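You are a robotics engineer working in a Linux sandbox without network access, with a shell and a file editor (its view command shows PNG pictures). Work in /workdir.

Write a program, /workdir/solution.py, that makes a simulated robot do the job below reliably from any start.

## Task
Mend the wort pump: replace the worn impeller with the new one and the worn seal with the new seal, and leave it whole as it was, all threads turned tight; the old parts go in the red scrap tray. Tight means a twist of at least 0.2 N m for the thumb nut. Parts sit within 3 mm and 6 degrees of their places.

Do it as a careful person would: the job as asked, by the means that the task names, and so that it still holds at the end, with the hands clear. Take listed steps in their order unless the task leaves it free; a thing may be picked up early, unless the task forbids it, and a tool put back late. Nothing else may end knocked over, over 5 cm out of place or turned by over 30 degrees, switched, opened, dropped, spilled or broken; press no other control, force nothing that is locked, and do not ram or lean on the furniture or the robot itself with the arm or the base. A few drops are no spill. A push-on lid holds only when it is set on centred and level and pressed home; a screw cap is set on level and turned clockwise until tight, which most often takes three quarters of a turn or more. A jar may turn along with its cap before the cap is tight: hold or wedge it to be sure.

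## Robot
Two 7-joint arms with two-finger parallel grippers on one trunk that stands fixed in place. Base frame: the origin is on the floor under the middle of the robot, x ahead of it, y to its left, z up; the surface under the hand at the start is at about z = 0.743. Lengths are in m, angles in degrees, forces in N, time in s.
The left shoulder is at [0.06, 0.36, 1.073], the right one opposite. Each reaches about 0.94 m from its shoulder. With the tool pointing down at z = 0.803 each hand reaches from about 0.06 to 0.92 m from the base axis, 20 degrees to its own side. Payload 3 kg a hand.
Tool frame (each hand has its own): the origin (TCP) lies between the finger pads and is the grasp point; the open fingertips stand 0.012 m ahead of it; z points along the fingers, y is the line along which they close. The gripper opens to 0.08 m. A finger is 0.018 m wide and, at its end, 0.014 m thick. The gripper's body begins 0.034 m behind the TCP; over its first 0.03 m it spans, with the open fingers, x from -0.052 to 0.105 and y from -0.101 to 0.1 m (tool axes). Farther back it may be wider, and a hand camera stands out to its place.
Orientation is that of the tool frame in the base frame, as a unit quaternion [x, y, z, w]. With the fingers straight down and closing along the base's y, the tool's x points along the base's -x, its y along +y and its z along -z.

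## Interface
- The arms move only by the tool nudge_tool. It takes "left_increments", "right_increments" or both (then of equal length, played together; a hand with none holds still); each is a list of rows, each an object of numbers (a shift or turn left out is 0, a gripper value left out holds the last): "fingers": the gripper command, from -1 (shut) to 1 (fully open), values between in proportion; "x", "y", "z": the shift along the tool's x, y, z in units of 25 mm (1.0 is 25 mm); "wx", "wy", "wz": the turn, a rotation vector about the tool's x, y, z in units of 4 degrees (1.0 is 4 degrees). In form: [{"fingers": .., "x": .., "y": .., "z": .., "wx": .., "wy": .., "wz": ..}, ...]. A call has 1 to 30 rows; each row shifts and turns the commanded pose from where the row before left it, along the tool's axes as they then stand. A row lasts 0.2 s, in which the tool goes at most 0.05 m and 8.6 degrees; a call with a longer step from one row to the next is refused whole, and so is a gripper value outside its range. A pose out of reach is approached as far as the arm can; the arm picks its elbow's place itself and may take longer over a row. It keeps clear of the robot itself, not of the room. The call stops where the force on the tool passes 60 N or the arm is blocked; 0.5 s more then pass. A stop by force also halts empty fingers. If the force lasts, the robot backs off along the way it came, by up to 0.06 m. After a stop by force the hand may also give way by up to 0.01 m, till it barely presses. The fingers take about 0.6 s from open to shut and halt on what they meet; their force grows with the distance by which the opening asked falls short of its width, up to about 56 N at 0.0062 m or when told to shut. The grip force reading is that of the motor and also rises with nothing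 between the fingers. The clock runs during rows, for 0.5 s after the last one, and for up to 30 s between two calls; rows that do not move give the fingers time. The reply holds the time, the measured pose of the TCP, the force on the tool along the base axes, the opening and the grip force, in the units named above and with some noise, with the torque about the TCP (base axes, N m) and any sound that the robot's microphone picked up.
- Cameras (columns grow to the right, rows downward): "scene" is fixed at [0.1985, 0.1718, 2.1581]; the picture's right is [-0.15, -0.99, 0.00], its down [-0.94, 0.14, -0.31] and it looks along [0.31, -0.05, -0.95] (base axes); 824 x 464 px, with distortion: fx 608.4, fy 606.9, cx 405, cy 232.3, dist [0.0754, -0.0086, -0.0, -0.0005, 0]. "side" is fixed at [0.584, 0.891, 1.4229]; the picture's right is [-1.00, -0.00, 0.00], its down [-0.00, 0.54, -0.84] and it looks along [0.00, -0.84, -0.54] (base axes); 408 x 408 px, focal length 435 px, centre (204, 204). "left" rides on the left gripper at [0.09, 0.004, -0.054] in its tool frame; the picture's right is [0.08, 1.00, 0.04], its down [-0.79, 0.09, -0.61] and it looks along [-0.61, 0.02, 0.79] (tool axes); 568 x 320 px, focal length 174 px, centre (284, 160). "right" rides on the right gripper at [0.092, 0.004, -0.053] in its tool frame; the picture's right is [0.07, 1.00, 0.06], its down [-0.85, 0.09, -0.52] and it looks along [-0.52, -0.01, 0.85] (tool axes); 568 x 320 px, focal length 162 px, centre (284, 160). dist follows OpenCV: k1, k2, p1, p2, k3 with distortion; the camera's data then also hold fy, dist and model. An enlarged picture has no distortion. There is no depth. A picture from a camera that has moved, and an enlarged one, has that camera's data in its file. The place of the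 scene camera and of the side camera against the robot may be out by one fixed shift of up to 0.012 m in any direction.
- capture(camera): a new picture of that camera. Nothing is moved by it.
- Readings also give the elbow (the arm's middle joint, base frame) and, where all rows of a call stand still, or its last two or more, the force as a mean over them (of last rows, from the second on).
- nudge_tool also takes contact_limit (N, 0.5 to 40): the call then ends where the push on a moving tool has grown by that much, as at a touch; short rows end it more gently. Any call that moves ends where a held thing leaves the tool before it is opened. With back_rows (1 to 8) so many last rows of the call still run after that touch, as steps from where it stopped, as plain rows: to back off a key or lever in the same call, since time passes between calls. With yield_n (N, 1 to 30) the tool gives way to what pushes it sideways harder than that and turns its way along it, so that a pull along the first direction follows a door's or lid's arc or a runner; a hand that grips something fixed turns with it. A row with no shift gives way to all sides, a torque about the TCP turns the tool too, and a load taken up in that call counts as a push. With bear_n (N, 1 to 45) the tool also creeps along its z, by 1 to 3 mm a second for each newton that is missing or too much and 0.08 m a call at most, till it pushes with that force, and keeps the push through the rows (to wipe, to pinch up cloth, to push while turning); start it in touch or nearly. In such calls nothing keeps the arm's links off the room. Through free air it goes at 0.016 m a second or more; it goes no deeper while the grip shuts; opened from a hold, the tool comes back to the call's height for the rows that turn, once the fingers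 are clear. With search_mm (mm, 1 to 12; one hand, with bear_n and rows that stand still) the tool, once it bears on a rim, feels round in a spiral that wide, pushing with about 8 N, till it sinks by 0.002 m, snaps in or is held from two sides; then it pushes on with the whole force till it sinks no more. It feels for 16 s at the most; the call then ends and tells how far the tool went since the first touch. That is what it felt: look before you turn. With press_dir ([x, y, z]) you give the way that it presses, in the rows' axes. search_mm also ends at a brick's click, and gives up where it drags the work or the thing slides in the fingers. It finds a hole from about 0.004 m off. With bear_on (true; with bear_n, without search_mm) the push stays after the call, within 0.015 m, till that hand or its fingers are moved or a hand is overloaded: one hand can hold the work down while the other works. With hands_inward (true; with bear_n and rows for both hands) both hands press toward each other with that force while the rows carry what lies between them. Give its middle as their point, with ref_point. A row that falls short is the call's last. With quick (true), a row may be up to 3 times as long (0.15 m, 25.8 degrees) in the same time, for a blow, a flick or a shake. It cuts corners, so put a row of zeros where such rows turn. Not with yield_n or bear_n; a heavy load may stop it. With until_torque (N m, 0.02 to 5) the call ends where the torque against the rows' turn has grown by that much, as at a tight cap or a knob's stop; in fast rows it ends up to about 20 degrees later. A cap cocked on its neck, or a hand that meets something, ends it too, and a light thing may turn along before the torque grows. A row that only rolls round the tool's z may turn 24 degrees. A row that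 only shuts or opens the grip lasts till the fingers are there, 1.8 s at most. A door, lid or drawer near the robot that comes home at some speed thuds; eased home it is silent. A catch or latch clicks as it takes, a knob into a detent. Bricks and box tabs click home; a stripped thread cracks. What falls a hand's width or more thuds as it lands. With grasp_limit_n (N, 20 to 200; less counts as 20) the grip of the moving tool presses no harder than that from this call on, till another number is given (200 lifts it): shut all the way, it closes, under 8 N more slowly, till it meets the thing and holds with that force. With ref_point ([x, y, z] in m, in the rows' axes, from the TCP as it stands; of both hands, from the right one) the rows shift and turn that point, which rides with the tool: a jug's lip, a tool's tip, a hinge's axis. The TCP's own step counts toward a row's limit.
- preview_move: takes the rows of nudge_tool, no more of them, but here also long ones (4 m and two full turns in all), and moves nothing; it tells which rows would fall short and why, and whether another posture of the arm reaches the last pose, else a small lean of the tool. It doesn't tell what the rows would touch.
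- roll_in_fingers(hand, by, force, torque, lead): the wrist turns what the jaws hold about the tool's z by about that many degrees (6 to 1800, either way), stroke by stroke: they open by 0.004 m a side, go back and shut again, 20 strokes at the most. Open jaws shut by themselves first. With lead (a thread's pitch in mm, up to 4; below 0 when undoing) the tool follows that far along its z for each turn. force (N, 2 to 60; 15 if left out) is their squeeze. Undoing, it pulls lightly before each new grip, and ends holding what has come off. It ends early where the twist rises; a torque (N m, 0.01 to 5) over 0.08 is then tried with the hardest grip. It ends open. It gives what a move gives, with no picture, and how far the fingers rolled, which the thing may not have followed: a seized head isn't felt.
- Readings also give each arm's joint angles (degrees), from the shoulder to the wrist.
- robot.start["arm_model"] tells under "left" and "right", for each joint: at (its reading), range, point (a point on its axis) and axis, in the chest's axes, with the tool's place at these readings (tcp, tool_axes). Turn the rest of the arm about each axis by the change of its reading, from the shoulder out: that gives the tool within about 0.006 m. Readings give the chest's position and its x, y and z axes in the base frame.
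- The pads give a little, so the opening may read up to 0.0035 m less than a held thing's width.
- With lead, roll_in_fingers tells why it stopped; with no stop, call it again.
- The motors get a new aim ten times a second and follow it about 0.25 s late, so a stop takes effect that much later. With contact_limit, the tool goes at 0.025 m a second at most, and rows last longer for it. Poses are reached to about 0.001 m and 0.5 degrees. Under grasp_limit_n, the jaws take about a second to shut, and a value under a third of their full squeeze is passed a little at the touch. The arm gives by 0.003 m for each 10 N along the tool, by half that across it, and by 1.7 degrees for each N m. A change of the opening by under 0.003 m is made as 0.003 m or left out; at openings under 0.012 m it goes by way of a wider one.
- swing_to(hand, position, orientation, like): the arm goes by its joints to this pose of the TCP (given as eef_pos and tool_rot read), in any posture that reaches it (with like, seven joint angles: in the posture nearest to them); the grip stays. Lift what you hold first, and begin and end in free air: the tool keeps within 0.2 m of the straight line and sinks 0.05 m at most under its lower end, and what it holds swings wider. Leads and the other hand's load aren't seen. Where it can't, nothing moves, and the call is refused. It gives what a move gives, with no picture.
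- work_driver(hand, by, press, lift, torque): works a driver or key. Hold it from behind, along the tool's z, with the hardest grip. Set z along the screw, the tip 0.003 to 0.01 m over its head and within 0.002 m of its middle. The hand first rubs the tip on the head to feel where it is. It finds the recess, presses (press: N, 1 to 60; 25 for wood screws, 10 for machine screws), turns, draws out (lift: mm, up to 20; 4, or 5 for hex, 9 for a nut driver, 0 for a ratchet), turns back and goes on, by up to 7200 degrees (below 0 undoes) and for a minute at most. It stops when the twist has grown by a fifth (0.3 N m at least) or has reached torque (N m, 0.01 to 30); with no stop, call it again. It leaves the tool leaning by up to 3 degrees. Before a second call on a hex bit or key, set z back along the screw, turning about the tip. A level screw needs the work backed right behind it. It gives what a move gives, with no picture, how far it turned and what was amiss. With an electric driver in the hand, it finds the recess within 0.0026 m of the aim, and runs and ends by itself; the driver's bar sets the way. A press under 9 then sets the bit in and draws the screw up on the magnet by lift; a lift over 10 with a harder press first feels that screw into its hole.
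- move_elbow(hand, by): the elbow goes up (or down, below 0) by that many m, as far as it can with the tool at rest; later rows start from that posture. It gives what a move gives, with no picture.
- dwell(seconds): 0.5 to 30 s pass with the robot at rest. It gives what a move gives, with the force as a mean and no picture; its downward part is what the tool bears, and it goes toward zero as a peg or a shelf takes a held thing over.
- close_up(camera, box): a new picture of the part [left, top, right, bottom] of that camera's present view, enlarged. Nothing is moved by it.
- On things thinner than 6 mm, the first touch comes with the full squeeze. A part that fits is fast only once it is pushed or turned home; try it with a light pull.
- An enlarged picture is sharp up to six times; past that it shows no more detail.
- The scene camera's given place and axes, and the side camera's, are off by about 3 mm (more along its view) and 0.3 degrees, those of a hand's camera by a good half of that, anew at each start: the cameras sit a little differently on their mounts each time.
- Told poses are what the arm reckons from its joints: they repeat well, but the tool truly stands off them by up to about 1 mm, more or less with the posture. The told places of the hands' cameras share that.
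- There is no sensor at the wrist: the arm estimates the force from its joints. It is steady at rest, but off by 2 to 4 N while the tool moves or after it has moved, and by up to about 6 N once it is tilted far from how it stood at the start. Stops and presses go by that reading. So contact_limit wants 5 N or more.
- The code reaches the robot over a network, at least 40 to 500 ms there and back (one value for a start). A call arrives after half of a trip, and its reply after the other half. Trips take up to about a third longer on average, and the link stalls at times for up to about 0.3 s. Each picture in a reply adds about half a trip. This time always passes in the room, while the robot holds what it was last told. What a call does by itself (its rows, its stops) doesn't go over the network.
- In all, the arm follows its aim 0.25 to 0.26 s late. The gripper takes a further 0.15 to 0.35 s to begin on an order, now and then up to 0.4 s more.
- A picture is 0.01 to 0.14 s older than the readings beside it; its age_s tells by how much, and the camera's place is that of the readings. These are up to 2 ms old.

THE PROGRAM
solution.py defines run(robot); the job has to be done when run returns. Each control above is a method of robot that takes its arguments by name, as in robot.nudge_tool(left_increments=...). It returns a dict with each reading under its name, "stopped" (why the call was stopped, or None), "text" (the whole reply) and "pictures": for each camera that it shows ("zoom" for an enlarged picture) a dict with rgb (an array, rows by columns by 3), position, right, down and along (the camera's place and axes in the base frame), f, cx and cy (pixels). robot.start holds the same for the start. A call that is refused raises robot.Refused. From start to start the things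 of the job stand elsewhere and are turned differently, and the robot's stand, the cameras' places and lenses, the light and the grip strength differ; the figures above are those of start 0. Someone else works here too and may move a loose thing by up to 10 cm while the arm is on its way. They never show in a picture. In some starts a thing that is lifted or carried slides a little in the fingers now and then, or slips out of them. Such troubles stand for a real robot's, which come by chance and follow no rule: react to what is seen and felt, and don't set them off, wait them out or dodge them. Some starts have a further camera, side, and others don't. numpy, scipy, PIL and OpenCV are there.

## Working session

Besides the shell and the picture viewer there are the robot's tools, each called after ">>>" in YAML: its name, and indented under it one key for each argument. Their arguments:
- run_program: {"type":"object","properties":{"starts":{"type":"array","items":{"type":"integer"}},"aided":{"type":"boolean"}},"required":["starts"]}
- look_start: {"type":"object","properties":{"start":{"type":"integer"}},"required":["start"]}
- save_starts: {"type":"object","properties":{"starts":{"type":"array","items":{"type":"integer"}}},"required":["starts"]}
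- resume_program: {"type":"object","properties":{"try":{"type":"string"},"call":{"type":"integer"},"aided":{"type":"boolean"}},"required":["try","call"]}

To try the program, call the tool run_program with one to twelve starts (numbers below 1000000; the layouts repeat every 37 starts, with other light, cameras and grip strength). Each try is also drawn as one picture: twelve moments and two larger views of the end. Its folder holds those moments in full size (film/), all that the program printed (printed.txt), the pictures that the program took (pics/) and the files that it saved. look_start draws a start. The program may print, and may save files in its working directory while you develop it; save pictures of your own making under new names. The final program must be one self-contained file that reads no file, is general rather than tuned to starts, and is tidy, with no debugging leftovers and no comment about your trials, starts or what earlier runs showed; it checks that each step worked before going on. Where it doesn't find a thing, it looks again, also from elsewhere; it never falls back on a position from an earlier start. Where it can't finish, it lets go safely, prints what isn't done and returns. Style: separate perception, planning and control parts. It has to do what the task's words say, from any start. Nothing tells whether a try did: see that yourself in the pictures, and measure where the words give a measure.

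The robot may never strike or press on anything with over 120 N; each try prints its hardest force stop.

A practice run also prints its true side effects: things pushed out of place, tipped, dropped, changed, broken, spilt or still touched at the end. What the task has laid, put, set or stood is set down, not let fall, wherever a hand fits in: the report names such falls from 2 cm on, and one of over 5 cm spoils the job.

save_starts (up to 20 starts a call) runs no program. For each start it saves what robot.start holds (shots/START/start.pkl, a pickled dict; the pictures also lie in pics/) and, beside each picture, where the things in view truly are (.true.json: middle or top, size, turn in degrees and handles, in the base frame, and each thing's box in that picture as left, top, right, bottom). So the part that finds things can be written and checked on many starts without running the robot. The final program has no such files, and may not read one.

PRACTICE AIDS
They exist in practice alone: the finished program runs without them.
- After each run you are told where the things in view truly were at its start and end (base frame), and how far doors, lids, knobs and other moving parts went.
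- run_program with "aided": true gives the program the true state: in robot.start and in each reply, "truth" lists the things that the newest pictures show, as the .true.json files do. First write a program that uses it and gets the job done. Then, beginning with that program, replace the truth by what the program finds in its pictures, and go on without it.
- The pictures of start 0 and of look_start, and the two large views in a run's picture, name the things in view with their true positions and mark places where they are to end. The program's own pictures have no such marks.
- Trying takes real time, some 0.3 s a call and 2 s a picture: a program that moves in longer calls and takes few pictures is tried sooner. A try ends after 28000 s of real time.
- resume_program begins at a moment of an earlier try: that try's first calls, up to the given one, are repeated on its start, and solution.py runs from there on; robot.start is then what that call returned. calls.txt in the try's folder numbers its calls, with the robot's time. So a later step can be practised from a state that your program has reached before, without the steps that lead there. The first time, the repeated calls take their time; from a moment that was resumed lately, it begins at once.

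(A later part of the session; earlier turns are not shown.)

```bash
cd /workdir && cat src/6_job.py; cat dev/x3.py; cat dev/mk.sh
```

```text
TIGHT = 0.3         # the twist that a tight nut must bear, in N m: more than is asked, since the reading is rough
LIGHT, FIRM = 0.008, 0.027      # how far the hand lags behind its aim in a light push and in a firm one
NUT_GRIP = 30       # the squeeze for running a nut down: the pads slip before the thread is strained, in N


class Repair:
    """The steps of the job."""

    def __init__(self, robot):
        self.hands = Handler(robot)
        self.parts = {}

    bench = property(lambda self: self.hands.bench)
    pump = property(lambda self: self.bench.pump)
    fitter = property(lambda self: self.hands.fitter)

    def steps(self):
        nuts = [f'nut {number}' for number in (1, 2, 3)]
        return ([('survey the table', self.survey)]
                + [(f'take {nut} off', self.remove_nut, nut) for nut in nuts]
                + [('take the cover off', self.remove_cover),
                   ('scrap the worn impeller', self.scrap_impeller), ('scrap the worn seal', self.scrap_seal),
                   ('fit the new impeller', self.fit_impeller), ('fit the new seal', self.fit_seal),
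                   ('put the cover on', self.fit_cover)]
                + [(f'put {nut} on', self.fit_nut, nut) for nut in nuts]
                + [('tighten the nuts', self.tighten, nuts), ('draw the hands back', self.hands.rest)])

    def survey(self):
        self.hands.calibrate()
        knobs = self.hands.survey()
        bench, pump = self.bench, self.pump
        impeller_seat, seal_seat = Seat(pump.axis(IMPELLER_Z), pump.outlet + 23), Seat(pump.axis(SEAT_Z + SEAL.height), 0.0)
        parts = [(f'nut {index + 1}', NUT, Seat(top, 0.0)) for index, top in enumerate(knobs)]
        parts += [('cover', COVER, Seat(pump.axis(COVER_Z), pump.outlet)),
                  ('worn impeller', IMPELLER, impeller_seat), ('worn seal', SEAL, seal_seat)]
        bench.parts = [Part(name, kind, pump.scale, seat, fitted=True) for name, kind, seat in parts]
        for part in (Part('new impeller', IMPELLER, pump.scale, impeller_seat), Part('new seal', SEAL, pump.scale, seal_seat)):
            self.hands.search(part)
            bench.adopt(part)
        self.parts = {part.name: part for part in bench.parts}

    # ---- Nuts

    def reach_for_nut(self, nut, undoing):
        """Plan the strokes and bring the open fingers round the knob, ready for the first."""
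        strokes = plan_strokes(self.hands.reaches(self.fitter), nut.top, self.bench.posts(nut))
        arm = self.hands.arms[strokes.reach.side]
        grip = Pose(nut.top - nut.grip_depth * UP, strokes.low if undoing else strokes.high, strokes.lean)
        self.hands.go(arm, raised(grip, 0.035), nut.grip_width + 0.008)
        arm.move(raised(grip, 0.02))
        if arm.creep(raised(grip, 0.004)):
            raise Trouble(f'the fingers did not get round {nut.name}')
        return arm, strokes

    @staticmethod
    def surround_nut(arm, nut, yaw):
        """Turn the open fingers back to this yaw and lower them round the knob."""
        if arm.aim.yaw != yaw:
            arm.roll(yaw)
        arm.move(arm.aim._replace(pos=nut.top - nut.grip_depth * UP))

    @staticmethod
    def grip_nut(arm, nut, force):
        if abs(arm.shut(force) - nut.grip_width) > 0.003:
            raise Trouble(f'{nut.name} is not between the fingers')
        nut.top = arm.centred(nut.top)

    @staticmethod
    def release_nut(arm, nut):
        """Returns the twist that the nut bore: by so much the reading falls as the fingers open."""
        nut.top, twist = arm.centred(nut.top), arm.twist
        arm.open(nut.grip_width + 0.008)
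        twist -= arm.twist
        arm.fly([arm.aim._replace(pos=nut.top + 0.003 * UP)])
        return twist

    def remove_nut(self, name):
        nut, entered = self.parts[name], self.pump.axis(NUT_ENTERED_Z)[2]
        if not nut.fitted:
            return
        arm, (_, _, low, high) = self.reach_for_nut(nut, True)
        for _ in range(int(12 * 360 / (high - low))):
            self.surround_nut(arm, nut, low)
            self.grip_nut(arm, nut, FULL_GRIP)
            rise = np.clip(entered - nut.top[2], 0, PITCH * (high - low) / 360)
            arm.roll(high, rise)
            nut.top = nut.top + rise * UP
            if arm.push(-0.004) and arm.push(-0.008):
                break
            self.release_nut(arm, nut)
        else:
            raise Trouble(f'{name} does not come off')
        nut.seat = Seat(at(nut.top, entered), 0.0)
        nut.top, nut.fitted = arm.pos + nut.grip_depth * UP, False
        arm.hold = Hold(nut, arm.pos, arm.axes)
        arm.move(raised(arm.aim, 0.025))
        self.hands.gauge(arm)
        self.hands.park(arm, [arm.reach])

    def fit_nut(self, name):
        nut = self.parts[name]
        seat = nut.seat.top
        if not nut.fitted:
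            reach, lean, _, high = plan_strokes(self.hands.reaches(self.fitter), seat, self.bench.posts(nut))
            arm = self.hands.arms[reach.side]
            self.hands.bring(nut, arm, lean)
            self.hands.go(arm, raised(arm.hold.pose_for(seat, high), 0.06))
            self.hands.gauge(arm)
            _, _, low, high = plan_strokes([reach], seat, self.bench.posts(nut), [arm.hold.lean])
            self.enter(arm, arm.hold.pose_for(seat, high), 0.003, 10)
            arm.follow([raised(arm.hold.pose_for(nut.top, yaw), -0.002 - PITCH * (high - yaw) / 360)
                        for yaw in np.arange(high, low, -8)], until_torque=1.0)
            if arm.push(-0.008):
                raise Trouble(f'{name} did not catch its thread')
            nut.top, nut.axes, nut.fitted = seat - PITCH * (high - arm.aim.yaw) / 360 * UP, np.eye(3), True
            self.release_nut(arm, nut)
        self.wind_down(nut, nut.top[2] - self.pump.axis(NUT_SEATED_Z + 0.0015)[2], NUT_GRIP)

    def wind_down(self, nut, depth, force):
        """Turn a nut clockwise as far as would sink it by this depth. Returns the twist that it bore at the end."""
        arm, (_, _, low, high) = self.reach_for_nut(nut, False)
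        count, twist = int(np.ceil(360 * depth / PITCH / (high - low))), 0.0
        for _ in range(count):
            self.surround_nut(arm, nut, high)
            self.grip_nut(arm, nut, force)
            arm.roll(high - 360 * depth / PITCH / count, -depth / count)
            nut.top = at(nut.top, max(nut.top[2] - depth / count, self.pump.axis(NUT_SEATED_Z)[2]))
            twist = self.release_nut(arm, nut)
        return twist

    def feel_gaps(self, nuts):
        """How far each nut stands above the cover, by touching their tops and the cover's."""
        tops = [part.top for part in [self.parts['cover']] + nuts]
        lean = least_lean(self.fitter.reach, tops)
        inlet, *heights = (self.hands.feel_height(self.fitter, [top], lean) for top in tops)
        for nut, height in zip(nuts, heights):
            nut.top = at(nut.top, height)
        return np.array(heights) - inlet + (COVER_Z - NUT_SEATED_Z) * self.pump.scale

    def tighten(self, names):
        """Bring the nuts to one height and go round them a little at a time, until each has twice borne the twist.

        A nut that got ahead of the others would tip the cover, and be forced back when they follow.
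        """
        nuts = [self.parts[name] for name in names]
        gaps, proofs = self.feel_gaps(nuts), np.zeros(len(nuts))
        depths = gaps - min(gaps.min(), 0.0003)
        for lap in range(2 * TRIES):
            proofs += [self.wind_down(nut, depth, NUT_GRIP + 4 * lap) > TIGHT for nut, depth in zip(nuts, depths)]
            if proofs.min() >= 2:
                break
            depths = np.full(len(nuts), PITCH * (60 + 7 * lap) / 360)
        if proofs.min() < 2 or self.feel_gaps(nuts).max() > 0.0015:
            raise Trouble('the nuts do not get tight on the cover')

    # ---- Cover and impeller

    def enter(self, arm, home, depth, force):
        """Lower the held part toward its home pose, feeling for the way in, until it is less than depth above it."""
        self.hands.go(arm, raised(home, depth + 0.02))
        arm.touch(raised(home, -0.004))
        if arm.pos[2] > home.pos[2] + depth:
            arm.push(0.003)
        if arm.pos[2] > home.pos[2] + depth:
            arm.feel_for_hole(force, 5)
        if not home.pos[2] - 0.003 < arm.pos[2] < home.pos[2] + depth:
            raise Trouble(f'the {arm.hold.part.name} does not find its way in')

    def press_home(self, home, opening, lag):
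        """Press with the fingertips until the hand lags by so much at most. Returns whether it stalls at the home pose."""
        arm = self.fitter
        self.hands.go(arm, raised(home, 0.03), opening)
        arm.touch(home)
        stalled = arm.press(home.pos[2], lag)
        arm.move(raised(home, 0.03))
        return stalled

    def over_seat(self, part, period):
        """Carry the held part over its seat and see how it sits in the hand. Returns the hand's pose for home."""
        arm, (top, yaw) = self.fitter, part.seat
        poses = [arm.hold.pose_for(top, turned) for turned in arm.reach.yaws(top, period, yaw - arm.hold.turn)]
        home = best_pose(arm.reach, poses, self.bench.posts(part), opening_for(part))
        if not home:
            raise Trouble(f'the {part.name} sits badly in the hand')
        self.hands.go(arm, raised(home, 0.07))
        self.hands.gauge(arm)
        return arm.hold.pose_for(top, home.yaw + wrap(yaw - arm.hold.turn - home.yaw, period))

    def cover_grip_cost(self, pose):
        """The camera should face the cover's three lugs, and the wrist must have that turn over the pump too."""
        turn = wrap(pose.yaw - self.parts['cover'].yaw)
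        over = [Pose(self.pump.foot, yaw, 0.0) for yaw in self.fitter.reach.yaws(self.pump.foot, 360, self.pump.outlet + turn)]
        return abs(turn) / 60 if over and self.fitter.reach.strain(over[0]) < 0.93 else np.inf

    def draw_off(self, part, height, cost=None):
        """Grip a part of the pump and pull it straight up. If it was in its seat, the grip tells best where that is."""
        arm = self.hands.seize(part, self.fitter, cost=cost)
        if np.linalg.norm(part.top - part.seat.top) < 0.003:
            part.seat = Seat(part.top, part.yaw)
        if arm.move(raised(arm.aim, height), step=0.004) or arm.aim.pos[2] - arm.pos[2] > 0.003:
            raise Trouble(f'the {part.name} does not come off')
        part.fitted = False
        return arm

    def expect(self, part):
        if not self.hands.look_on_pump(part):
            part.lost = True
            raise Trouble(f'the {part.name} was not seen on the pump')

    def remove_cover(self):
        if self.parts['cover'].fitted:
            arm = self.draw_off(self.parts['cover'], 0.035, self.cover_grip_cost)
            self.hands.park(arm, [arm.reach])

    def fit_cover(self):
        arm, cover = self.fitter, self.parts['cover']
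        self.hands.bring(cover, arm, cost=self.cover_grip_cost)
        self.insert(cover, self.over_seat(cover, 360), 0.005, 20, 0.012)
        self.expect(cover)
        seated = apart(cover.top, cover.seat.top) < 0.003 or self.press_top(cover, LIGHT)
        if not seated or abs(wrap(cover.yaw - cover.seat.yaw)) > 10:
            raise Trouble('the cover does not sit as it did')

    def scrap_impeller(self):
        worn = self.parts['worn impeller']
        if worn.fitted:
            self.draw_off(worn, 0.08)
            self.parts['new impeller'].seat = worn.seat
        self.hands.scrap(worn)

    def fit_impeller(self):
        impeller = self.parts['new impeller']
        if impeller.fitted:
            arm = self.draw_off(impeller, 0.08)
            self.hands.park(arm, [arm.reach])
        self.hands.bring(impeller, self.fitter)
        self.insert(impeller, self.over_seat(impeller, 60), impeller.height - 0.002, 30, FIRM)
        if not self.press_top(impeller, FIRM):
            raise Trouble('the new impeller is not home')

    def insert(self, part, home, depth, force, lag):
        """Enter the held part, push it home and let go."""
        arm = self.fitter
        self.enter(arm, home, depth, force)
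        if not arm.press(home.pos[2], lag):
            raise Trouble(f'the {part.name} does not go home')
        self.hands.let_go(arm)
        part.top, part.axes, part.fitted = part.seat.top, about_z(part.yaw), True

    def press_top(self, part, lag):
        return self.press_home(Pose(part.seat.top + FINGERTIP * UP, self.fitter.aim.yaw, 0.0), 0.012, lag)

    # ---- Seals

    def over_spigot(self, across, height):
        """The fitter's pose with its fingertips at this height of the pump, either side of the axis in this direction."""
        reach, point = self.fitter.reach, self.pump.axis(height) + FINGERTIP * UP
        return min((Pose(point, yaw, 0.0) for yaw in reach.yaws(point, 180, across + 90)), key=reach.strain)

    def grip_rim(self, seal, way, height):
        """Shut the fingers lightly on either side of the spigot. Returns whether the seal is between them."""
        arm, grip = self.fitter, self.over_spigot(way, height)
        self.hands.go(arm, raised(grip, 0.04), 2 * seal.radius + 0.01)
        return not arm.creep(grip) and abs(arm.shut(25) - 2 * seal.radius) < 0.004

    def lift_seal(self, seal):
        """Lift a seal off the spigot by its rim and leave it on top, off centre."""
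        arm, way = self.fitter, self.pump.outlet + BETWEEN_STUDS[0]
        if self.grip_rim(seal, way, SEAT_Z + 0.001):
            arm.move(raised(arm.aim, 0.0105 * seal.scale), step=0.005)
            arm.move(shifted(arm.aim, 0.008 * heading(way)), step=0.005)
        self.hands.let_go(arm, 2 * seal.radius + 0.006)

    def shove_seal(self, seal):
        """Push a seal that hangs on the spigot farther off centre, until there is room for a finger inside its high side."""
        arm, way = self.fitter, bearing(seal.top - self.pump.foot)
        pose = self.over_spigot(way + 90, SPIGOT_Z + 0.002)
        start, end = (shifted(pose, (offset - seal.radius - 0.009) * heading(way))
                      for offset in (apart(seal.top, self.pump.foot) - 0.003, 0.0195 * seal.scale))
        self.hands.go(arm, raised(start, 0.03), 0.0)
        if not arm.creep(start):
            arm.creep(end, 0.003)
            arm.move(shifted(arm.aim, -0.002 * heading(way)))

    def pick_seal_off(self, seal):
        """Take a seal off the pump by its wall."""
        arm = self.fitter
        for _ in range(2 * TRIES):
            grip = plan_perched_grip(arm.reach, seal, self.bench)
            if grip:
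                self.hands.go(arm, raised(grip, HOVER), opening_for(seal))
                if self.hands.grasp(arm, seal, grip):
                    seal.fitted = False
                    if not arm.creep(raised(arm.aim, 0.04)):
                        return
                    seal.fitted = True
                    self.hands.let_go(arm)
            elif 0.005 < apart(seal.top, self.pump.foot):
                self.shove_seal(seal)
            else:
                self.lift_seal(seal)
            self.expect(seal)
        raise Trouble(f'the {seal.name} does not come off')

    def scrap_seal(self):
        worn = self.parts['worn seal']
        if worn.fitted:
            if not worn.felt:
                self.expect(worn)
            self.pick_seal_off(worn)
        self.hands.scrap(worn)

    def fit_seal(self):
        """Lay the seal on the pump, then coax it over the spigot according to how it is seen to lie."""
        seal, pressed = self.parts['new seal'], False
        if not seal.fitted:
            self.hands.bring(seal, self.fitter)
            self.lay_seal(seal)
        for _ in range(2 * TRIES):
            self.expect(seal)
            sunk = self.pump.axis(SPIGOT_Z)[2] - seal.foot[2]
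            dip = seal.radius * np.sin(np.radians(seal.tilt))
            low = self.pump.between_studs(bearing(seal.top - self.pump.foot + seal.radius * seal.axes[:, 2]))
            if plan_perched_grip(self.fitter.reach, seal, self.bench):
                self.pick_seal_off(seal)
                self.lay_seal(seal)
            elif seal.tilt > 5 and sunk + dip > 0.0035:
                self.right_seal(seal, low, min(sunk + dip - 0.003, 0.008))
            elif not self.press_seal(seal, low, FIRM if pressed and sunk - dip > 0.001 else LIGHT):
                self.centre_seal(seal, low)
                pressed = True
            elif not self.hands.look_on_pump(seal) or seal.tilt < 4:
                seal.top, seal.axes = seal.seat.top, np.eye(3)
                return
        raise Trouble('the new seal does not go home')

    def lay_seal(self, seal):
        """Lower the seal round the impeller as far as the finger inside it can go, and let it slide down."""
        arm, impeller = self.fitter, self.parts['new impeller']
        top = impeller.top + (FINGERTIP + 0.0008 + seal.grip_depth) * UP
        poses = [arm.hold.pose_for(top, yaw) for yaw in arm.reach.yaws(top, 10)]
        pose = best_pose(arm.reach, poses, self.pump_studs(), 0.012)
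        if not pose:
            raise Trouble('the new seal sits badly in the hand')
        self.hands.go(arm, raised(pose, 0.025))
        self.hands.gauge(arm)
        pose = arm.hold.pose_for(top, pose.yaw)
        arm.move(raised(pose, 0.012))
        arm.creep(pose._replace(pos=at(pose.pos, impeller.top[2] + FINGERTIP + 0.0008)))
        self.hands.let_go(arm, 0.012)
        seal.top, seal.fitted = self.pump.axis(SPIGOT_Z), True

    def right_seal(self, seal, way, lift):
        """A seal that rides on the spigot's edge slips over it when a finger holds its low side to the spigot and lifts."""
        arm, centred = self.fitter, self.over_spigot(way, SEAT_Z + 0.001)
        start, pressed = shifted(centred, at(seal.top - self.pump.foot, 0)), shifted(centred, -0.0085 * heading(way))
        self.hands.go(arm, raised(start, 0.035), 2 * seal.radius + 0.012)
        if not arm.creep(start):
            corners = [start, pressed, raised(pressed, lift), raised(centred, lift)]
            arm.follow([pose for a, b in zip(corners, corners[1:]) for pose in line(a, b, 0.001, 8) + [b]])

    def centre_seal(self, seal, way):
        """Take a seal that lies on top of the spigot by its rim and rub it round until it slips down."""
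        if self.grip_rim(seal, way, SPIGOT_Z - 0.004):
            self.fitter.stir(0.003, 0.0025)
        self.hands.let_go(self.fitter, 2 * seal.radius + 0.008)

    def press_seal(self, seal, way, lag):
        """Press on the seal's wall in two directions. Returns whether it is home in both."""
        return all(self.press_home(self.over_spigot(across, SEAT_Z + SEAL.height), 2 * seal.radius - seal.grip_width, lag)
                   for across in (way, self.pump.between_studs(way + 90)))

    def pump_studs(self):
        return np.column_stack([self.pump.studs(STUD_Z), np.full(3, 0.003)])


def run(robot):
    repair = Repair(robot)
    hands, steps, setbacks = repair.hands, repair.steps(), []
    while steps and len(setbacks) < TRIES and not any(isinstance(setback, Missing) for setback in setbacks):
        setback = (setbacks and attempt(hands.recover)) or attempt(*steps[0][1:])
        steps, setbacks = (steps, setbacks + [setback]) if setback else (steps[1:], [])
    if not steps:
        print('The pump is mended.')
        return
    for action in (hands.free_hands, hands.lower_loads, hands.rest) if hands.bench else ():
        attempt(action)
    print('Not done: ' + ', '.join(step[0] for step in steps) + '.')
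RESUME = ('060_start36', 277, 'scrap the worn impeller'); UNTIL = 'scrap the worn impeller'; CAP[:] = [900, 12]
TODO = [-122, 55, 122, 180, 0]
def scrap_impeller(self):
    h, p = self.hands, self.parts['cover']; arm = h.arms['left']
    while TODO:
        az = TODO.pop(0); log('TIP', az)
        arm = h.seize(p, arm, -40, lambda pose: abs(wrap(pose.yaw - p.yaw - az - 180)) / 3)
        spot = np.array([0.52, 0.33, self.bench.table_z + 0.13])
        arm.move(raised(arm.aim, 0.08)); arm.move(Pose(spot, arm.aim.yaw, 42.0)); log('az', bearing(-p.axes[2]), p.tilt)
        arm.creep(raised(arm.aim, -0.1)); arm.open(0.06); arm.fly([shifted(arm.aim, -0.04 * arm.axes[:, 2]), raised(shifted(arm.aim, -0.04 * arm.axes[:, 2]), 0.1)])
        p.lost = True; h.recover()
        h.bring(p, self.fitter, cost=self.cover_grip_cost); log('BROUGHT'); h.park(self.fitter, [self.fitter.reach])
Repair.scrap_impeller = scrap_impeller
cd /workdir; cat src/*.py dev/harness.py > solution.py; [ -n "$1" ] && printf '%s\n' "$1" >> solution.py; python3 -m py_compile solution.py; python3 -m pyflakes solution.py 2>/dev/null | head
```

```bash
cd /workdir && sed -n 80,104p src/5_handling.py; cat dev/harness.py; cat dev/s.sh dev/l.sh dev/r.sh; sh dev/mk.sh "$(cat dev/x3.py)"
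```

```text
    def survey(self):
        """Find the pump, the tray and the room on the table. Returns the tops of the nuts."""
        for guess in pump_candidates(self.scene.whole()):
            view = self.scene.close(guess.axis(0.17), 0.1)
            found = measure_pump([view], guess, 0.008, 0)
            if found:
                break
        else:
            raise Trouble('the pump was not seen')
        rough = found[0]
        self.map_bench(rough)
        self.bench.parts = [Part('cover', COVER, rough.scale, Seat(rough.axis(COVER_Z + 0.02), 0.0))]
        arm, views = self.fitter, []
        for yaw in sorted(arm.reach.yaws(rough.foot, 120, rough.outlet + 60), reverse=arm.side == 'left'):
            self.go(arm, Pose(rough.axis(COVER_Z) + 0.07 * UP, yaw, 0.0), 0.08)
            views.append(self.cameras[arm.side].close(rough.axis(NUT_SEATED_Z), 0.065))
        found = measure_pump(views, rough, 0.028, 0.028)
        if not found:
            raise Trouble('the pump could not be measured')
        seen, knobs = found
        lean = least_lean(arm.reach, [seen.axis(COVER_Z)])
        top_z = self.feel_height(arm, [seen.axis(COVER_Z)], lean)
        spots = plan_spots([arm.reach], Part('fingers', NUT, 1), self.bench)
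        table_z = self.feel_height(arm, [at(spot, seen.foot[2]) for spot in spots], lean)
        pump = Pump(at(seen.foot, table_z), (top_z - table_z) / COVER_Z, seen.outlet)

# ---- development only
import pickle, traceback, time, copy, os, sys
np.set_printoptions(suppress=True, precision=4, linewidth=200)
_log = open('log.txt', 'w'); TRUTH = {}; FRESH = set(); CALLS = [0]; CLOCK = [0]; REP = [None]; DEPTH = [0]; AGE = {}
def log(*a):
    _log.write('%4d %4.0f ' % (CALLS[0], CLOCK[0]) + ' ' * DEPTH[0] + ' '.join(str(x) for x in a) + '\n'); _log.flush()
mm = lambda v: (np.asarray(v, float) * 1000).round(1)
def tname(part): return 'thumb nut' if part.kind == NUT else 'pump cover' if part.kind == COVER else part.name
def tmid(t):
    c = np.array(t.get('centre', t.get('top')))
    if t['name'] == 'pump cover' and t['tilt'] < 10: c = c - 0.0063 * heading(t['yaw'])
    return c
def true_of(part):
    ts = TRUTH.get(tname(part))
    if not ts or part.top is None: return None
    return min(ts, key=lambda t: np.linalg.norm(tmid(t) - part.middle))
def vs(part):
    t = true_of(part)
    if part.top is None: return part.name + ' nowhere'
    s = f'{part.name} {part.middle.round(3)} tilt {part.tilt:.0f}'
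    if t is None: return s
    dy = wrap(part.yaw - t['yaw'] - 23, 60) if part.kind == IMPELLER else wrap(part.yaw - t['yaw']) if part.kind == COVER else 0
    return s + f'/{t["tilt"]} ERR {mm(part.middle - tmid(t))}' + (f' dy {dy:.1f}' if dy else '') + ('' if tname(part) in FRESH else ' (stale)')
T0 = time.time(); CAP = [1600, 45]
INHAND = {}; SUP = ['']
def note(rep):
    tr = rep.get('truth')
    if not tr: return
    if isinstance(tr, dict): tr = tr.get('things', [])
    new = {}
    for t in tr: new.setdefault(t['name'], []).append(t)
    arms = list(REP[0].hands.arms.values()) if REP[0] else []
    for n, ts in new.items():
        if n in TRUTH and len(ts) <= len(TRUTH[n]):
            for t in ts:
                o = min(TRUTH[n], key=lambda o: np.linalg.norm(tmid(o) - tmid(t)))
                if np.linalg.norm(tmid(o) - tmid(t)) > 0.006 and all(np.linalg.norm(a.pos - tmid(t)) > 0.05 for a in arms): log('!MOVED', n, tmid(o), '->', tmid(t), o['yaw'], t['yaw'], t.get('tilt'))
    TRUTH.update(new); FRESH.clear(); FRESH.update(new)
    for a in arms:
        if a.hold and tname(a.hold.part) in FRESH:
            t = min(TRUTH[tname(a.hold.part)], key=lambda t: np.linalg.norm(tmid(t) - a.pos)); loc = (tmid(t) - a.pos) @ a.axes
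            if np.linalg.norm(loc) < 0.06:
                if a.side in INHAND and (np.linalg.norm(loc - INHAND[a.side][0]) > 0.0022 or abs(t['tilt'] - INHAND[a.side][1]) > 2): log('!SLID', t['name'], mm(INHAND[a.side][0]), mm(loc), 'tilt', INHAND[a.side][1], t['tilt']); del INHAND[a.side]
                INHAND.setdefault(a.side, (loc, t['tilt']))
        elif not a.hold: INHAND.pop(a.side, None)
def nut_yaw(p):
    ts = [t for t in TRUTH.get('thumb nut', []) if np.linalg.norm(tmid(t) - p) < 0.04]
    return 'ny=%.0f ' % ts[0]['yaw'] if ts else ''
_call = Link.call; _raw = open('raw.txt', 'w')
def call(self, name, **k):
    if CALLS[0] - (RESUME[1] if RESUME else 0) > CAP[0] or time.time() - T0 > 60 * CAP[1]: log('TROUBLE cap reached'); raise Missing('cap reached')
    CALLS[0] += 1
    try: rep = _call(self, name, **k)
    except Refusal as e: CALLS[0] -= 1; log('REFUSED', str(e)[:120], str(k)[:100]); raise
    CLOCK[0] = self.readings['clock']; note(rep)
    side = 'left' if 'left_increments' in k else 'right'; r = self.readings
    if name == 'nudge_tool':
        rows = k[side + '_increments']
        _raw.write(f"{CALLS[0]} {side[0]} n={len(rows)} dz={sum(q.get('z', 0) for q in rows) * 25:.1f} wz={sum(q.get('wz', 0) for q in rows) * 4:.0f} f={rows[0].get('fingers', '')!s:.5} {[v for n, v in k.items() if 'incr' not in n]} p={r[side + '_eef_pos']} F={r[side + '_ft_force']} T={r[side + '_torque'][2]} w={r[side + '_width']} q={np.round(r[side + '_joint angles'])[[0, 1, 2, 6]].astype(int)} {nut_yaw(r[side + '_eef_pos'])}{(rep['stopped'] or '')[29:90]}\n"); _raw.flush()
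    for l in rep.get('text', '').split('\n'):
        if 'out of reach' in l or 'passed its limit' in l or 'sound' in l.lower() or 'heard' in l.lower() or 'search_mm' in k and ('felt' in l or 'search' in l): log('TEXT', l[:250])
    return rep
Link.call = call
_cview = Camera._view
def cview(self, picture):
    v = _cview(self, picture); v.call = CALLS[0]; v.cam = self.name; return v
Camera._view = cview
def plain(x):
    if isinstance(x, View):
        d = {k: v for k, v in x.__dict__.items() if k in ('place', 'axes', 'focal', 'centre', 'dist', 'hand', 'call', 'cam')}; d['shape'] = x.rgb.shape; return ('@View', d)
    if isinstance(x, tuple) and hasattr(x, '_fields'): return ('@' + type(x).__name__, [plain(v) for v in x])
    if isinstance(x, (Part, Pump, Bench, Hold, Reach)): return ('@' + type(x).__name__, plain(x.__dict__))
    if isinstance(x, dict): return {k: plain(v) for k, v in x.items()}
    if isinstance(x, (list, tuple)): return type(x)(plain(v) for v in x)
    return x
def record(fn):
    f = globals()[fn]
    def g(*a, **k):
        args = plain(a + tuple(k.values())); t0 = time.process_time(); out = f(*a, **k)
        with open('rec.pkl', 'ab') as h: pickle.dump(dict(fn=fn, args=args, out=plain(out), truth=copy.deepcopy(TRUTH), fresh=set(FRESH), call=CALLS[0]), h)
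        if isinstance(out, list) and out and isinstance(out[0], Sighting): SUP[:] = ['sup %.2f' % out[0].support]
        return out
    globals()[fn] = g
for fn in [n for n in list(globals()) if n.startswith('find_') and n != 'find_part'] + ['measure_pump', 'map_table']: record(fn)
STALL = [0]; _press = Arm.press
def press(self, *a):
    out = _press(self, *a); STALL[0] = self.pos[2]; return out
Arm.press = press
def trace(cls, name):
    f = getattr(cls, name)
    def g(self, *a, **k):
        part = next((x for x in a if isinstance(x, Part)), None) or next((x.hold.part for x in a if isinstance(x, Arm) and x.hold), None)
        arm = next((x for x in a if isinstance(x, Arm)), None); before = part and part.top; DEPTH[0] += 1
        try: out = f(self, *a, **k)
        finally: DEPTH[0] -= 1
        arm = out if isinstance(out, Arm) else arm
        log(name, out if isinstance(out, (bool, np.bool_)) else round(out, 4) if isinstance(out, float) else mm(out) if isinstance(out, np.ndarray) else '', f'{arm.side[0]} y{arm.aim.yaw:.0f} l{arm.aim.lean:.0f} w{arm.width * 1000:.1f}' if arm else '', vs(part) if part else '', 'mv %s' % mm(part.top - before) if name in ('accept', 'gauge') and before is not None else '', 'z %.1f' % (1000 * (STALL[0] - a[0].pos[2])) if name == 'press_home' else '', SUP[0] if name == 'gauge' else sys._getframe(1).f_code.co_name + ' %.2f' % max([s.support for s in a[1]] + [0]) if name == 'accept' else '')
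        return out
    setattr(cls, name, g)
for n in ('accept', 'gauge', 'grasp', 'check_tray', 'feel_height'):
    if hasattr(Handler, n): trace(Handler, n)
for n in ('enter', 'wind_down', 'lift_seal', 'shove_seal', 'feel_gaps', 'right_seal', 'centre_seal', 'press_home'):
    if hasattr(Repair, n): trace(Repair, n)
class Pk(pickle.Pickler):
    def persistent_id(self, o):
        if isinstance(o, Link): return 'link'
        if isinstance(o, type) and globals().get(o.__name__) is o: return 'g:' + o.__name__
        if isinstance(o, Kind): return 'g:' + next(n for n in ('NUT', 'COVER', 'IMPELLER', 'SEAL') if globals()[n] == o)
        if isinstance(o, np.ndarray) and o.ndim > 1 and o.size > 100000: return 'z:' + repr(o.shape)
def save_state(rep):
    with open('state_%d.pkl' % CALLS[0], 'wb') as h: Pk(h).dump(rep.__dict__)
def load_state(path, link):
    class Un(pickle.Unpickler):
        def persistent_load(self, i): return link if i == 'link' else globals()[i[2:]] if i[0] == 'g' else np.zeros(eval(i[2:]), np.float32)
    return Un(open(path, 'rb')).load()
_attempt = attempt
def attempt(action, *a):
    def g(*a):
        try: action(*a)
        except Trouble as t: log('TROUBLE', t); raise
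        except Exception: log('CRASH', traceback.format_exc()); raise
    return _attempt(g, *a)
_steps = Repair.steps; RESUME = None; UNTIL = None; HOOK = {}
_init = Repair.__init__
def init(self, robot):
    if not RESUME: return _init(self, robot)
    self.__dict__.update(load_state('/workdir/runs/%s/state_%d.pkl' % RESUME[:2], Link(robot))); CALLS[0] = RESUME[1]
    import glob
    for p in self.parts.values(): p.__dict__.update(zip(Kind._fields, p.scale * np.array(p.kind)))
    ov = getattr(self.hands, 'overview', None); run = '/workdir/runs/' + RESUME[0]
    if ov is None:
        with open(run + '/rec.pkl', 'rb') as h:
            rs = [pickle.load(h) for _ in range(6)]
        ov = View.__new__(View); ov.__dict__.update([r for r in rs if r['fn'] == 'map_table'][-1]['args'][0][0][1])
    if not hasattr(ov, 'file'):
        cs = [int(l.split()[0]) for l in open(run + '/calls.txt') if 'capture' in l or 'close_up' in l]
        fs = sorted([f for f in glob.glob(run + '/pics/*.png') if '/000_' not in f.split('pics')[1]], key=lambda f: int(os.path.basename(f).split('_')[0]))
        ov.file = dict(zip(cs[::-1], fs[::-1]))[ov.call]
    ov.rgb = cv2.imread(ov.file)[:, :, ::-1].astype(np.float32); self.hands.overview = ov
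Repair.__init__ = init
def steps(self):
    REP[0] = self; link = self.hands.scene.link; note(link.robot.start)
    def wrap_step(title, f):
        def g(*a):
            DEPTH[0] = 0; log('=====', title); save_state(self)
            if title in HOOK: HOOK[title](self)
            f(*a)
            if title.startswith('survey') and TRUTH:
                log('pump', self.pump.foot, round(self.pump.scale, 4), round(self.pump.outlet, 1), 'table err', mm(self.pump.foot[2] - TRUTH['new impeller'][0]['foot_top_z'][0]), 'fitter', self.fitter.side, 'clutter', len(self.bench.clutter))
                for p in self.bench.parts: log('  ', vs(p))
        return g
    out = [(t, wrap_step(t, f), *a) for t, f, *a in _steps(self)]; titles = [s[0] for s in out]
    return out[titles.index(RESUME[2]) if RESUME else 0:titles.index(UNTIL) + 1 if UNTIL else None]
Repair.steps = steps
# s.sh RUNPREFIX : summary
for r in /workdir/runs/$1*; do echo "## $(basename $r) $(tail -1 $r/log.txt | cut -c1-50)"; grep -E "TROUBLE|CRASH|Error|TEXT|REFUSED|feel_gaps|False|!MOVED" $r/log.txt | grep -v "False.*search\|heard: thud\|MOVED worn seal\|MOVED new seal" | sed 's/  */ /g; s/\[ /[/g; s/ \]/]/g; s/ mv \[0. 0. 0.\]//; s/^ *\([0-9]*\) [0-9]* /\1 /' | cut -c1-${W:-110} | head -${N:-12}; done
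# l.sh RUN FROM TO [grep]
awk -v a=$2 -v b=$3 '$1>=a && $1<=b' /workdir/runs/$1/log.txt | grep -E "${4:-.}" | sed 's/  */ /g; s/\[ /[/g; s/ \]/]/g; s/ mv \[0. 0. 0.\]//; s/^ *\([0-9]*\) [0-9]* /\1 /' | cut -c1-${W:-135}
# r.sh RUN FROM TO
awk -v a=$2 -v b=$3 '$1>=a && $1<=b' /workdir/runs/$1/raw.txt | sed 's/ q=\[[^]]*\]//; s/ T=[^ ]*//; s/ n=[0-9]*//; s/ f= / /; s/ \[\]//; s/ wz=-\?0 / /; s/the force on the tool //; s/, / /g' | cut -c1-125
```

>>> resume_program:
  try: "060_start36"
  call: 277
  aided: true

```text
start 36: the program ran to its end; ended at 1217 s after 206 calls; force stops 0; side effects: none; picture: runs/071_start36/film.png
truly, at the start (base frame, m): new impeller middle [0.577, 0.106, 0.761], turned -85.0 degrees; new seal middle [0.832, 0.177, 0.759], turned -22.0 degrees; pump cover middle [0.691, 0.013, 0.908], turned -100.0 degrees; thumb nut middle [0.733, -0.01, 0.904], turned -100.0 degrees; thumb nut middle [0.7, 0.068, 0.905], turned 25.0 degrees; thumb nut middle [0.643, 0.006, 0.904], turned -100.0 degrees; worn seal middle [0.692, 0.019, 0.873], turned -100.0 degrees; scrap tray top [0.559, -0.249, 0.744], turned -114.0 degrees
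truly, at the end (base frame, m): new impeller middle [0.577, 0.106, 0.761], turned -85.0 degrees; new seal middle [0.832, 0.177, 0.759], turned -22.0 degrees; pump cover middle [0.545, 0.325, 0.767], turned -127.0 degrees; thumb nut middle [0.65, 0.216, 0.76], turned -52.0 degrees; thumb nut middle [0.501, -0.04, 0.76], turned -169.0 degrees; thumb nut middle [0.471, 0.066, 0.76], turned -69.0 degrees; worn impeller middle [0.692, 0.019, 0.872], turned -100.0 degrees; worn seal middle [0.692, 0.019, 0.873], turned -100.0 degrees; scrap tray top [0.559, -0.249, 0.744], turned -114.0 degrees
Setback: something is in the way of the cover.
Setback: no room to put the cover down.
Setback: the cover slipped out of the fingers.
Setback: the left hand was stopped on its way: out of reach.
Setback: the left hand was stopped on its way: out of reach.
Setback: the left hand was stopped on its way: out of reach.
Setback: the left hand was stopped on its way: out of reach.
Setback: the left hand was stopped on its way: out of reach.
Setback: the left hand was stopped on its way: out of reach.
Setback: the left hand was stopped on its way: out of reach.
Setback: the left hand was stopped on its way: out of reach.
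Setback: the left hand was stopped on its way: out of reach.
Setback: the left hand was stopped on its way: out of reach.
Setback: the cover could not be gripped.
Setback: cap reached.
Setback: cap reached.
Setback: cap reached.
Not done: scrap the worn impeller.
```

```bash
cd /workdir && sh dev/l.sh 071_start36 277 600 | head -90
```

```text
277 ===== scrap the worn impeller
277 TIP -122
279 accept True cover [0.485 0.245 0.773] tilt 0/0 ERR [0.2 -1. 0.6] dy 0.1 mv [-0.2 0.5 0.] confirm 0.94
283 gauge l y-40 l-40 w22.5 cover [0.485 0.244 0.773] tilt 0/0 ERR [0.1 -1. 0.6] dy 0.3 sup 0.87
283 grasp True l y-40 l-40 w22.5 cover [0.485 0.244 0.773] tilt 0/0 ERR [0.1 -1. 0.6] dy 0.3 
285 !SLID pump cover [-11.1 0.7 13.9] [-13.4 -5. 11.5] tilt 0 82
285 az -120.01574410672825 81.89461642621397
295 accept True cover [0.526 0.317 0.766] tilt 117/118 ERR [1.5 2.8 -1.1] dy 0.3 mv [-3.6 -2.8 -35.1] search 0.82
298 accept True cover [0.528 0.317 0.766] tilt 118/118 ERR [4.3 3. -0.7] dy -0.7 mv [3.3 0.4 0.] confirm 0.72
303 gauge l y-45 l42 w18.3 cover [0.528 0.317 0.766] tilt 118/118 ERR [4.2 2.9 -0.7] dy -0.7 sup 0.74
303 grasp True l y-45 l42 w18.3 cover [0.528 0.317 0.766] tilt 118/118 ERR [4.2 2.9 -0.7] dy -0.7 
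305 !MOVED pump cover [0.524 0.314 0.767] -> [0.523 0.314 0.796] -147.0 -147.0 118
306 !MOVED pump cover [0.523 0.314 0.796] -> [0.503 0.231 0.824] -147.0 -108.0 57
306 !SLID pump cover [36.7 -4.9 41.] [15.7 -2.7 54.5] tilt 118 57
307 gauge l y-30 l-45 w18.1 cover [0.499 0.236 0.847] tilt 31/57 ERR [-3.9 5.5 23.4] dy 9.1 sup 0.60
308 !MOVED pump cover [0.503 0.231 0.824] -> [0.488 0.238 0.791] -108.0 -100.0 36
308 !SLID pump cover [15.7 -2.7 54.5] [18.7 -4.8 53.7] tilt 57 36
309 !SLID pump cover [18.7 -4.8 53.7] [27.2 -7.4 48.1] tilt 36 27
309 TROUBLE something is in the way of the cover
310 !MOVED pump cover [0.489 0.236 0.787] -> [0.488 0.232 0.835] -94.0 -94.0 38
310 !SLID pump cover [27.2 -7.4 48.1] [16.6 -11.3 53.7] tilt 27 38
310 TROUBLE no room to put the cover down
311 !MOVED pump cover [0.488 0.232 0.835] -> [0.509 0.301 0.768] -94.0 -126.0 118
311 TROUBLE the cover slipped out of the fingers
319 accept True cover [0.507 0.3 0.766] tilt 117/118 ERR [0.8 3.5 -1.1] dy 1.2 mv [-8.2 66.4 -173.7] search 0.80
319 ===== scrap the worn impeller
319 TIP 55
322 accept True cover [0.508 0.302 0.766] tilt 116/118 ERR [2.2 4.9 -1.4] dy 0.8 mv [1.4 1.8 0.] confirm 0.60
327 gauge l y-24 l-40 w18.4 cover [0.508 0.302 0.766] tilt 116/118 ERR [2.1 5. -1.4] dy 0.8 mv [-0.1 0. 0.] sup 0.48
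327 grasp True l y-24 l-40 w18.4 cover [0.508 0.302 0.766] tilt 116/118 ERR [2.1 5. -1.4] dy 0.8 
328 !MOVED pump cover [0.506 0.297 0.767] -> [0.506 0.297 0.846] -126.0 -126.0 118
329 !MOVED pump cover [0.506 0.297 0.846] -> [0.534 0.321 0.813] -126.0 -131.0 140
329 !SLID pump cover [-29.7 -5.3 45.8] [26.1 -2.2 52.6] tilt 118 140
329 az 64.83476256085495 161.82866507600275
330 !MOVED pump cover [0.534 0.321 0.813] -> [0.534 0.321 0.773] -131.0 -130.0 139
331 !MOVED pump cover [0.534 0.321 0.773] -> [0.528 0.32 0.767] -130.0 -119.0 118
339 accept True cover [0.528 0.324 0.766] tilt 117/118 ERR [0.2 3.8 -1.2] dy 0.9 mv [-79.8 28.7 -33.4] search 0.86
341 TEXT left hand out of reach, approached as far as the arm can: row 2 (row 2: joint 6 at its end (1 is at the shoulder); short by 0.
341 TROUBLE the left hand was stopped on its way: out of reach
342 TEXT left hand out of reach, approached as far as the arm can: row 2 (row 2: joint 6 at its end (1 is at the shoulder); short by 0.
342 TROUBLE the left hand was stopped on its way: out of reach
343 TEXT left hand out of reach, approached as far as the arm can: row 2 (row 2: joint 6 at its end (1 is at the shoulder); short by 0.
343 TROUBLE the left hand was stopped on its way: out of reach
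344 TEXT left hand out of reach, approached as far as the arm can: row 2 (row 2: joint 6 at its end (1 is at the shoulder); short by 0.
344 TROUBLE the left hand was stopped on its way: out of reach
345 TEXT left hand out of reach, approached as far as the arm can: row 2 (row 2: joint 6 at its end (1 is at the shoulder); short by 0.
345 TROUBLE the left hand was stopped on its way: out of reach
346 TEXT left hand out of reach, approached as far as the arm can: row 2 (row 2: joint 6 at its end (1 is at the shoulder); short by 0.
346 TROUBLE the left hand was stopped on its way: out of reach
347 TEXT left hand out of reach, approached as far as the arm can: row 2 (row 2: joint 6 at its end (1 is at the shoulder); short by 0.
347 TROUBLE the left hand was stopped on its way: out of reach
348 TEXT left hand out of reach, approached as far as the arm can: row 2 (row 2: joint 6 at its end (1 is at the shoulder); short by 0.
348 TROUBLE the left hand was stopped on its way: out of reach
349 TEXT left hand out of reach, approached as far as the arm can: row 2 (row 2: joint 6 at its end (1 is at the shoulder); short by 0.
349 TROUBLE the left hand was stopped on its way: out of reach
350 TEXT left hand out of reach, approached as far as the arm can: row 2 (row 2: joint 6 at its end (1 is at the shoulder); short by 0.
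350 TROUBLE the left hand was stopped on its way: out of reach
350 TROUBLE the cover could not be gripped
353 ===== scrap the worn impeller
353 TIP 122
355 accept True cover [0.53 0.325 0.766] tilt 116/118 ERR [1.9 4.9 -1.4] dy 0.3 mv [1.8 1.4 0.] confirm 0.63
360 gauge l y-17 l-40 w18.4 cover [0.53 0.325 0.766] tilt 116/118 ERR [1.9 4.9 -1.4] dy 0.3 sup 0.44
360 grasp True l y-17 l-40 w18.4 cover [0.53 0.325 0.766] tilt 116/118 ERR [1.9 4.9 -1.4] dy 0.3 
361 !MOVED pump cover [0.528 0.32 0.767] -> [0.528 0.321 0.848] -119.0 -119.0 118
362 !MOVED pump cover [0.528 0.321 0.848] -> [0.54 0.315 0.817] -119.0 -134.0 150
362 !SLID pump cover [-29.3 -5.6 46.6] [18.7 -9.5 55.2] tilt 118 150
362 az 63.8360101009871 161.4241435409292
363 !MOVED pump cover [0.54 0.315 0.817] -> [0.541 0.314 0.775] -134.0 -134.0 150
364 !MOVED pump cover [0.541 0.314 0.775] -> [0.545 0.325 0.767] -134.0 -127.0 118
372 accept True cover [0.546 0.329 0.766] tilt 117/118 ERR [1.2 3.8 -1.1] dy 0.7 mv [-63.1 29.2 -32.2] search 0.80
375 accept True cover [0.548 0.33 0.766] tilt 118/118 ERR [3. 4.9 -0.8] dy 0.1 mv [2.1 1.4 0.] confirm 0.75
377 TEXT left hand out of reach, approached as far as the arm can: row 3 (row 3: joint 6 at its end (1 is at the shoulder); short by 0.
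379 grasp False l y-24 l42 w40.9 cover [0.548 0.33 0.766] tilt 118/118 ERR [3. 4.9 -0.8] dy 0.1 
381 accept True cover [0.548 0.33 0.766] tilt 118/118 ERR [2.7 4.9 -0.8] dy -0.4 mv [-0.2 0.2 0.] confirm 0.70
383 TEXT left hand out of reach, approached as far as the arm can: row 6 (row 6: joint 6 at its end (1 is at the shoulder); short by 0.
385 grasp False l y-25 l42 w40.9 cover [0.548 0.33 0.766] tilt 118/118 ERR [2.7 4.9 -0.8] dy -0.4 
395 accept True cover [0.546 0.329 0.766] tilt 117/118 ERR [1.3 3.9 -1.2] dy 0.7 mv [-1.8 -1.4 0.] search 0.71
398 accept True cover [0.548 0.329 0.766] tilt 117/118 ERR [2.9 4.5 -0.8] dy -0.3 mv [2.1 1. 0.] confirm 0.75
400 TEXT left hand out of reach, approached as far as the arm can: row 4 (row 4: joint 6 at its end (1 is at the shoulder); short by 0.
402 grasp False l y-24 l42 w40.9 cover [0.548 0.329 0.766] tilt 117/118 ERR [2.9 4.5 -0.8] dy -0.3 
404 accept True cover [0.548 0.33 0.766] tilt 118/118 ERR [3.1 4.6 -0.8] dy 0.0 mv [0.1 -0.1 0.] confirm 0.75
406 TEXT left hand out of reach, approached as far as the arm can: row 3 (row 3: joint 6 at its end (1 is at the shoulder); short by 0.
408 grasp False l y-25 l42 w40.9 cover [0.548 0.33 0.766] tilt 118/118 ERR [3.1 4.6 -0.8] dy 0.0 
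418 accept False cover [0.548 0.33 0.766] tilt 118/118 ERR [3.1 4.6 -0.8] dy 0.0 search 0.00
430 accept False cover [0.548 0.33 0.766] tilt 118/118 ERR [3.1 4.6 -0.8] dy 0.0 search 0.00
453 accept False cover [0.548 0.33 0.766] tilt 118/118 ERR [3.1 4.6 -0.8] dy 0.0 search 0.00
483 TROUBLE cap reached
483 TROUBLE cap reached
483 TROUBLE cap reached
483 TROUBLE cap reached
```

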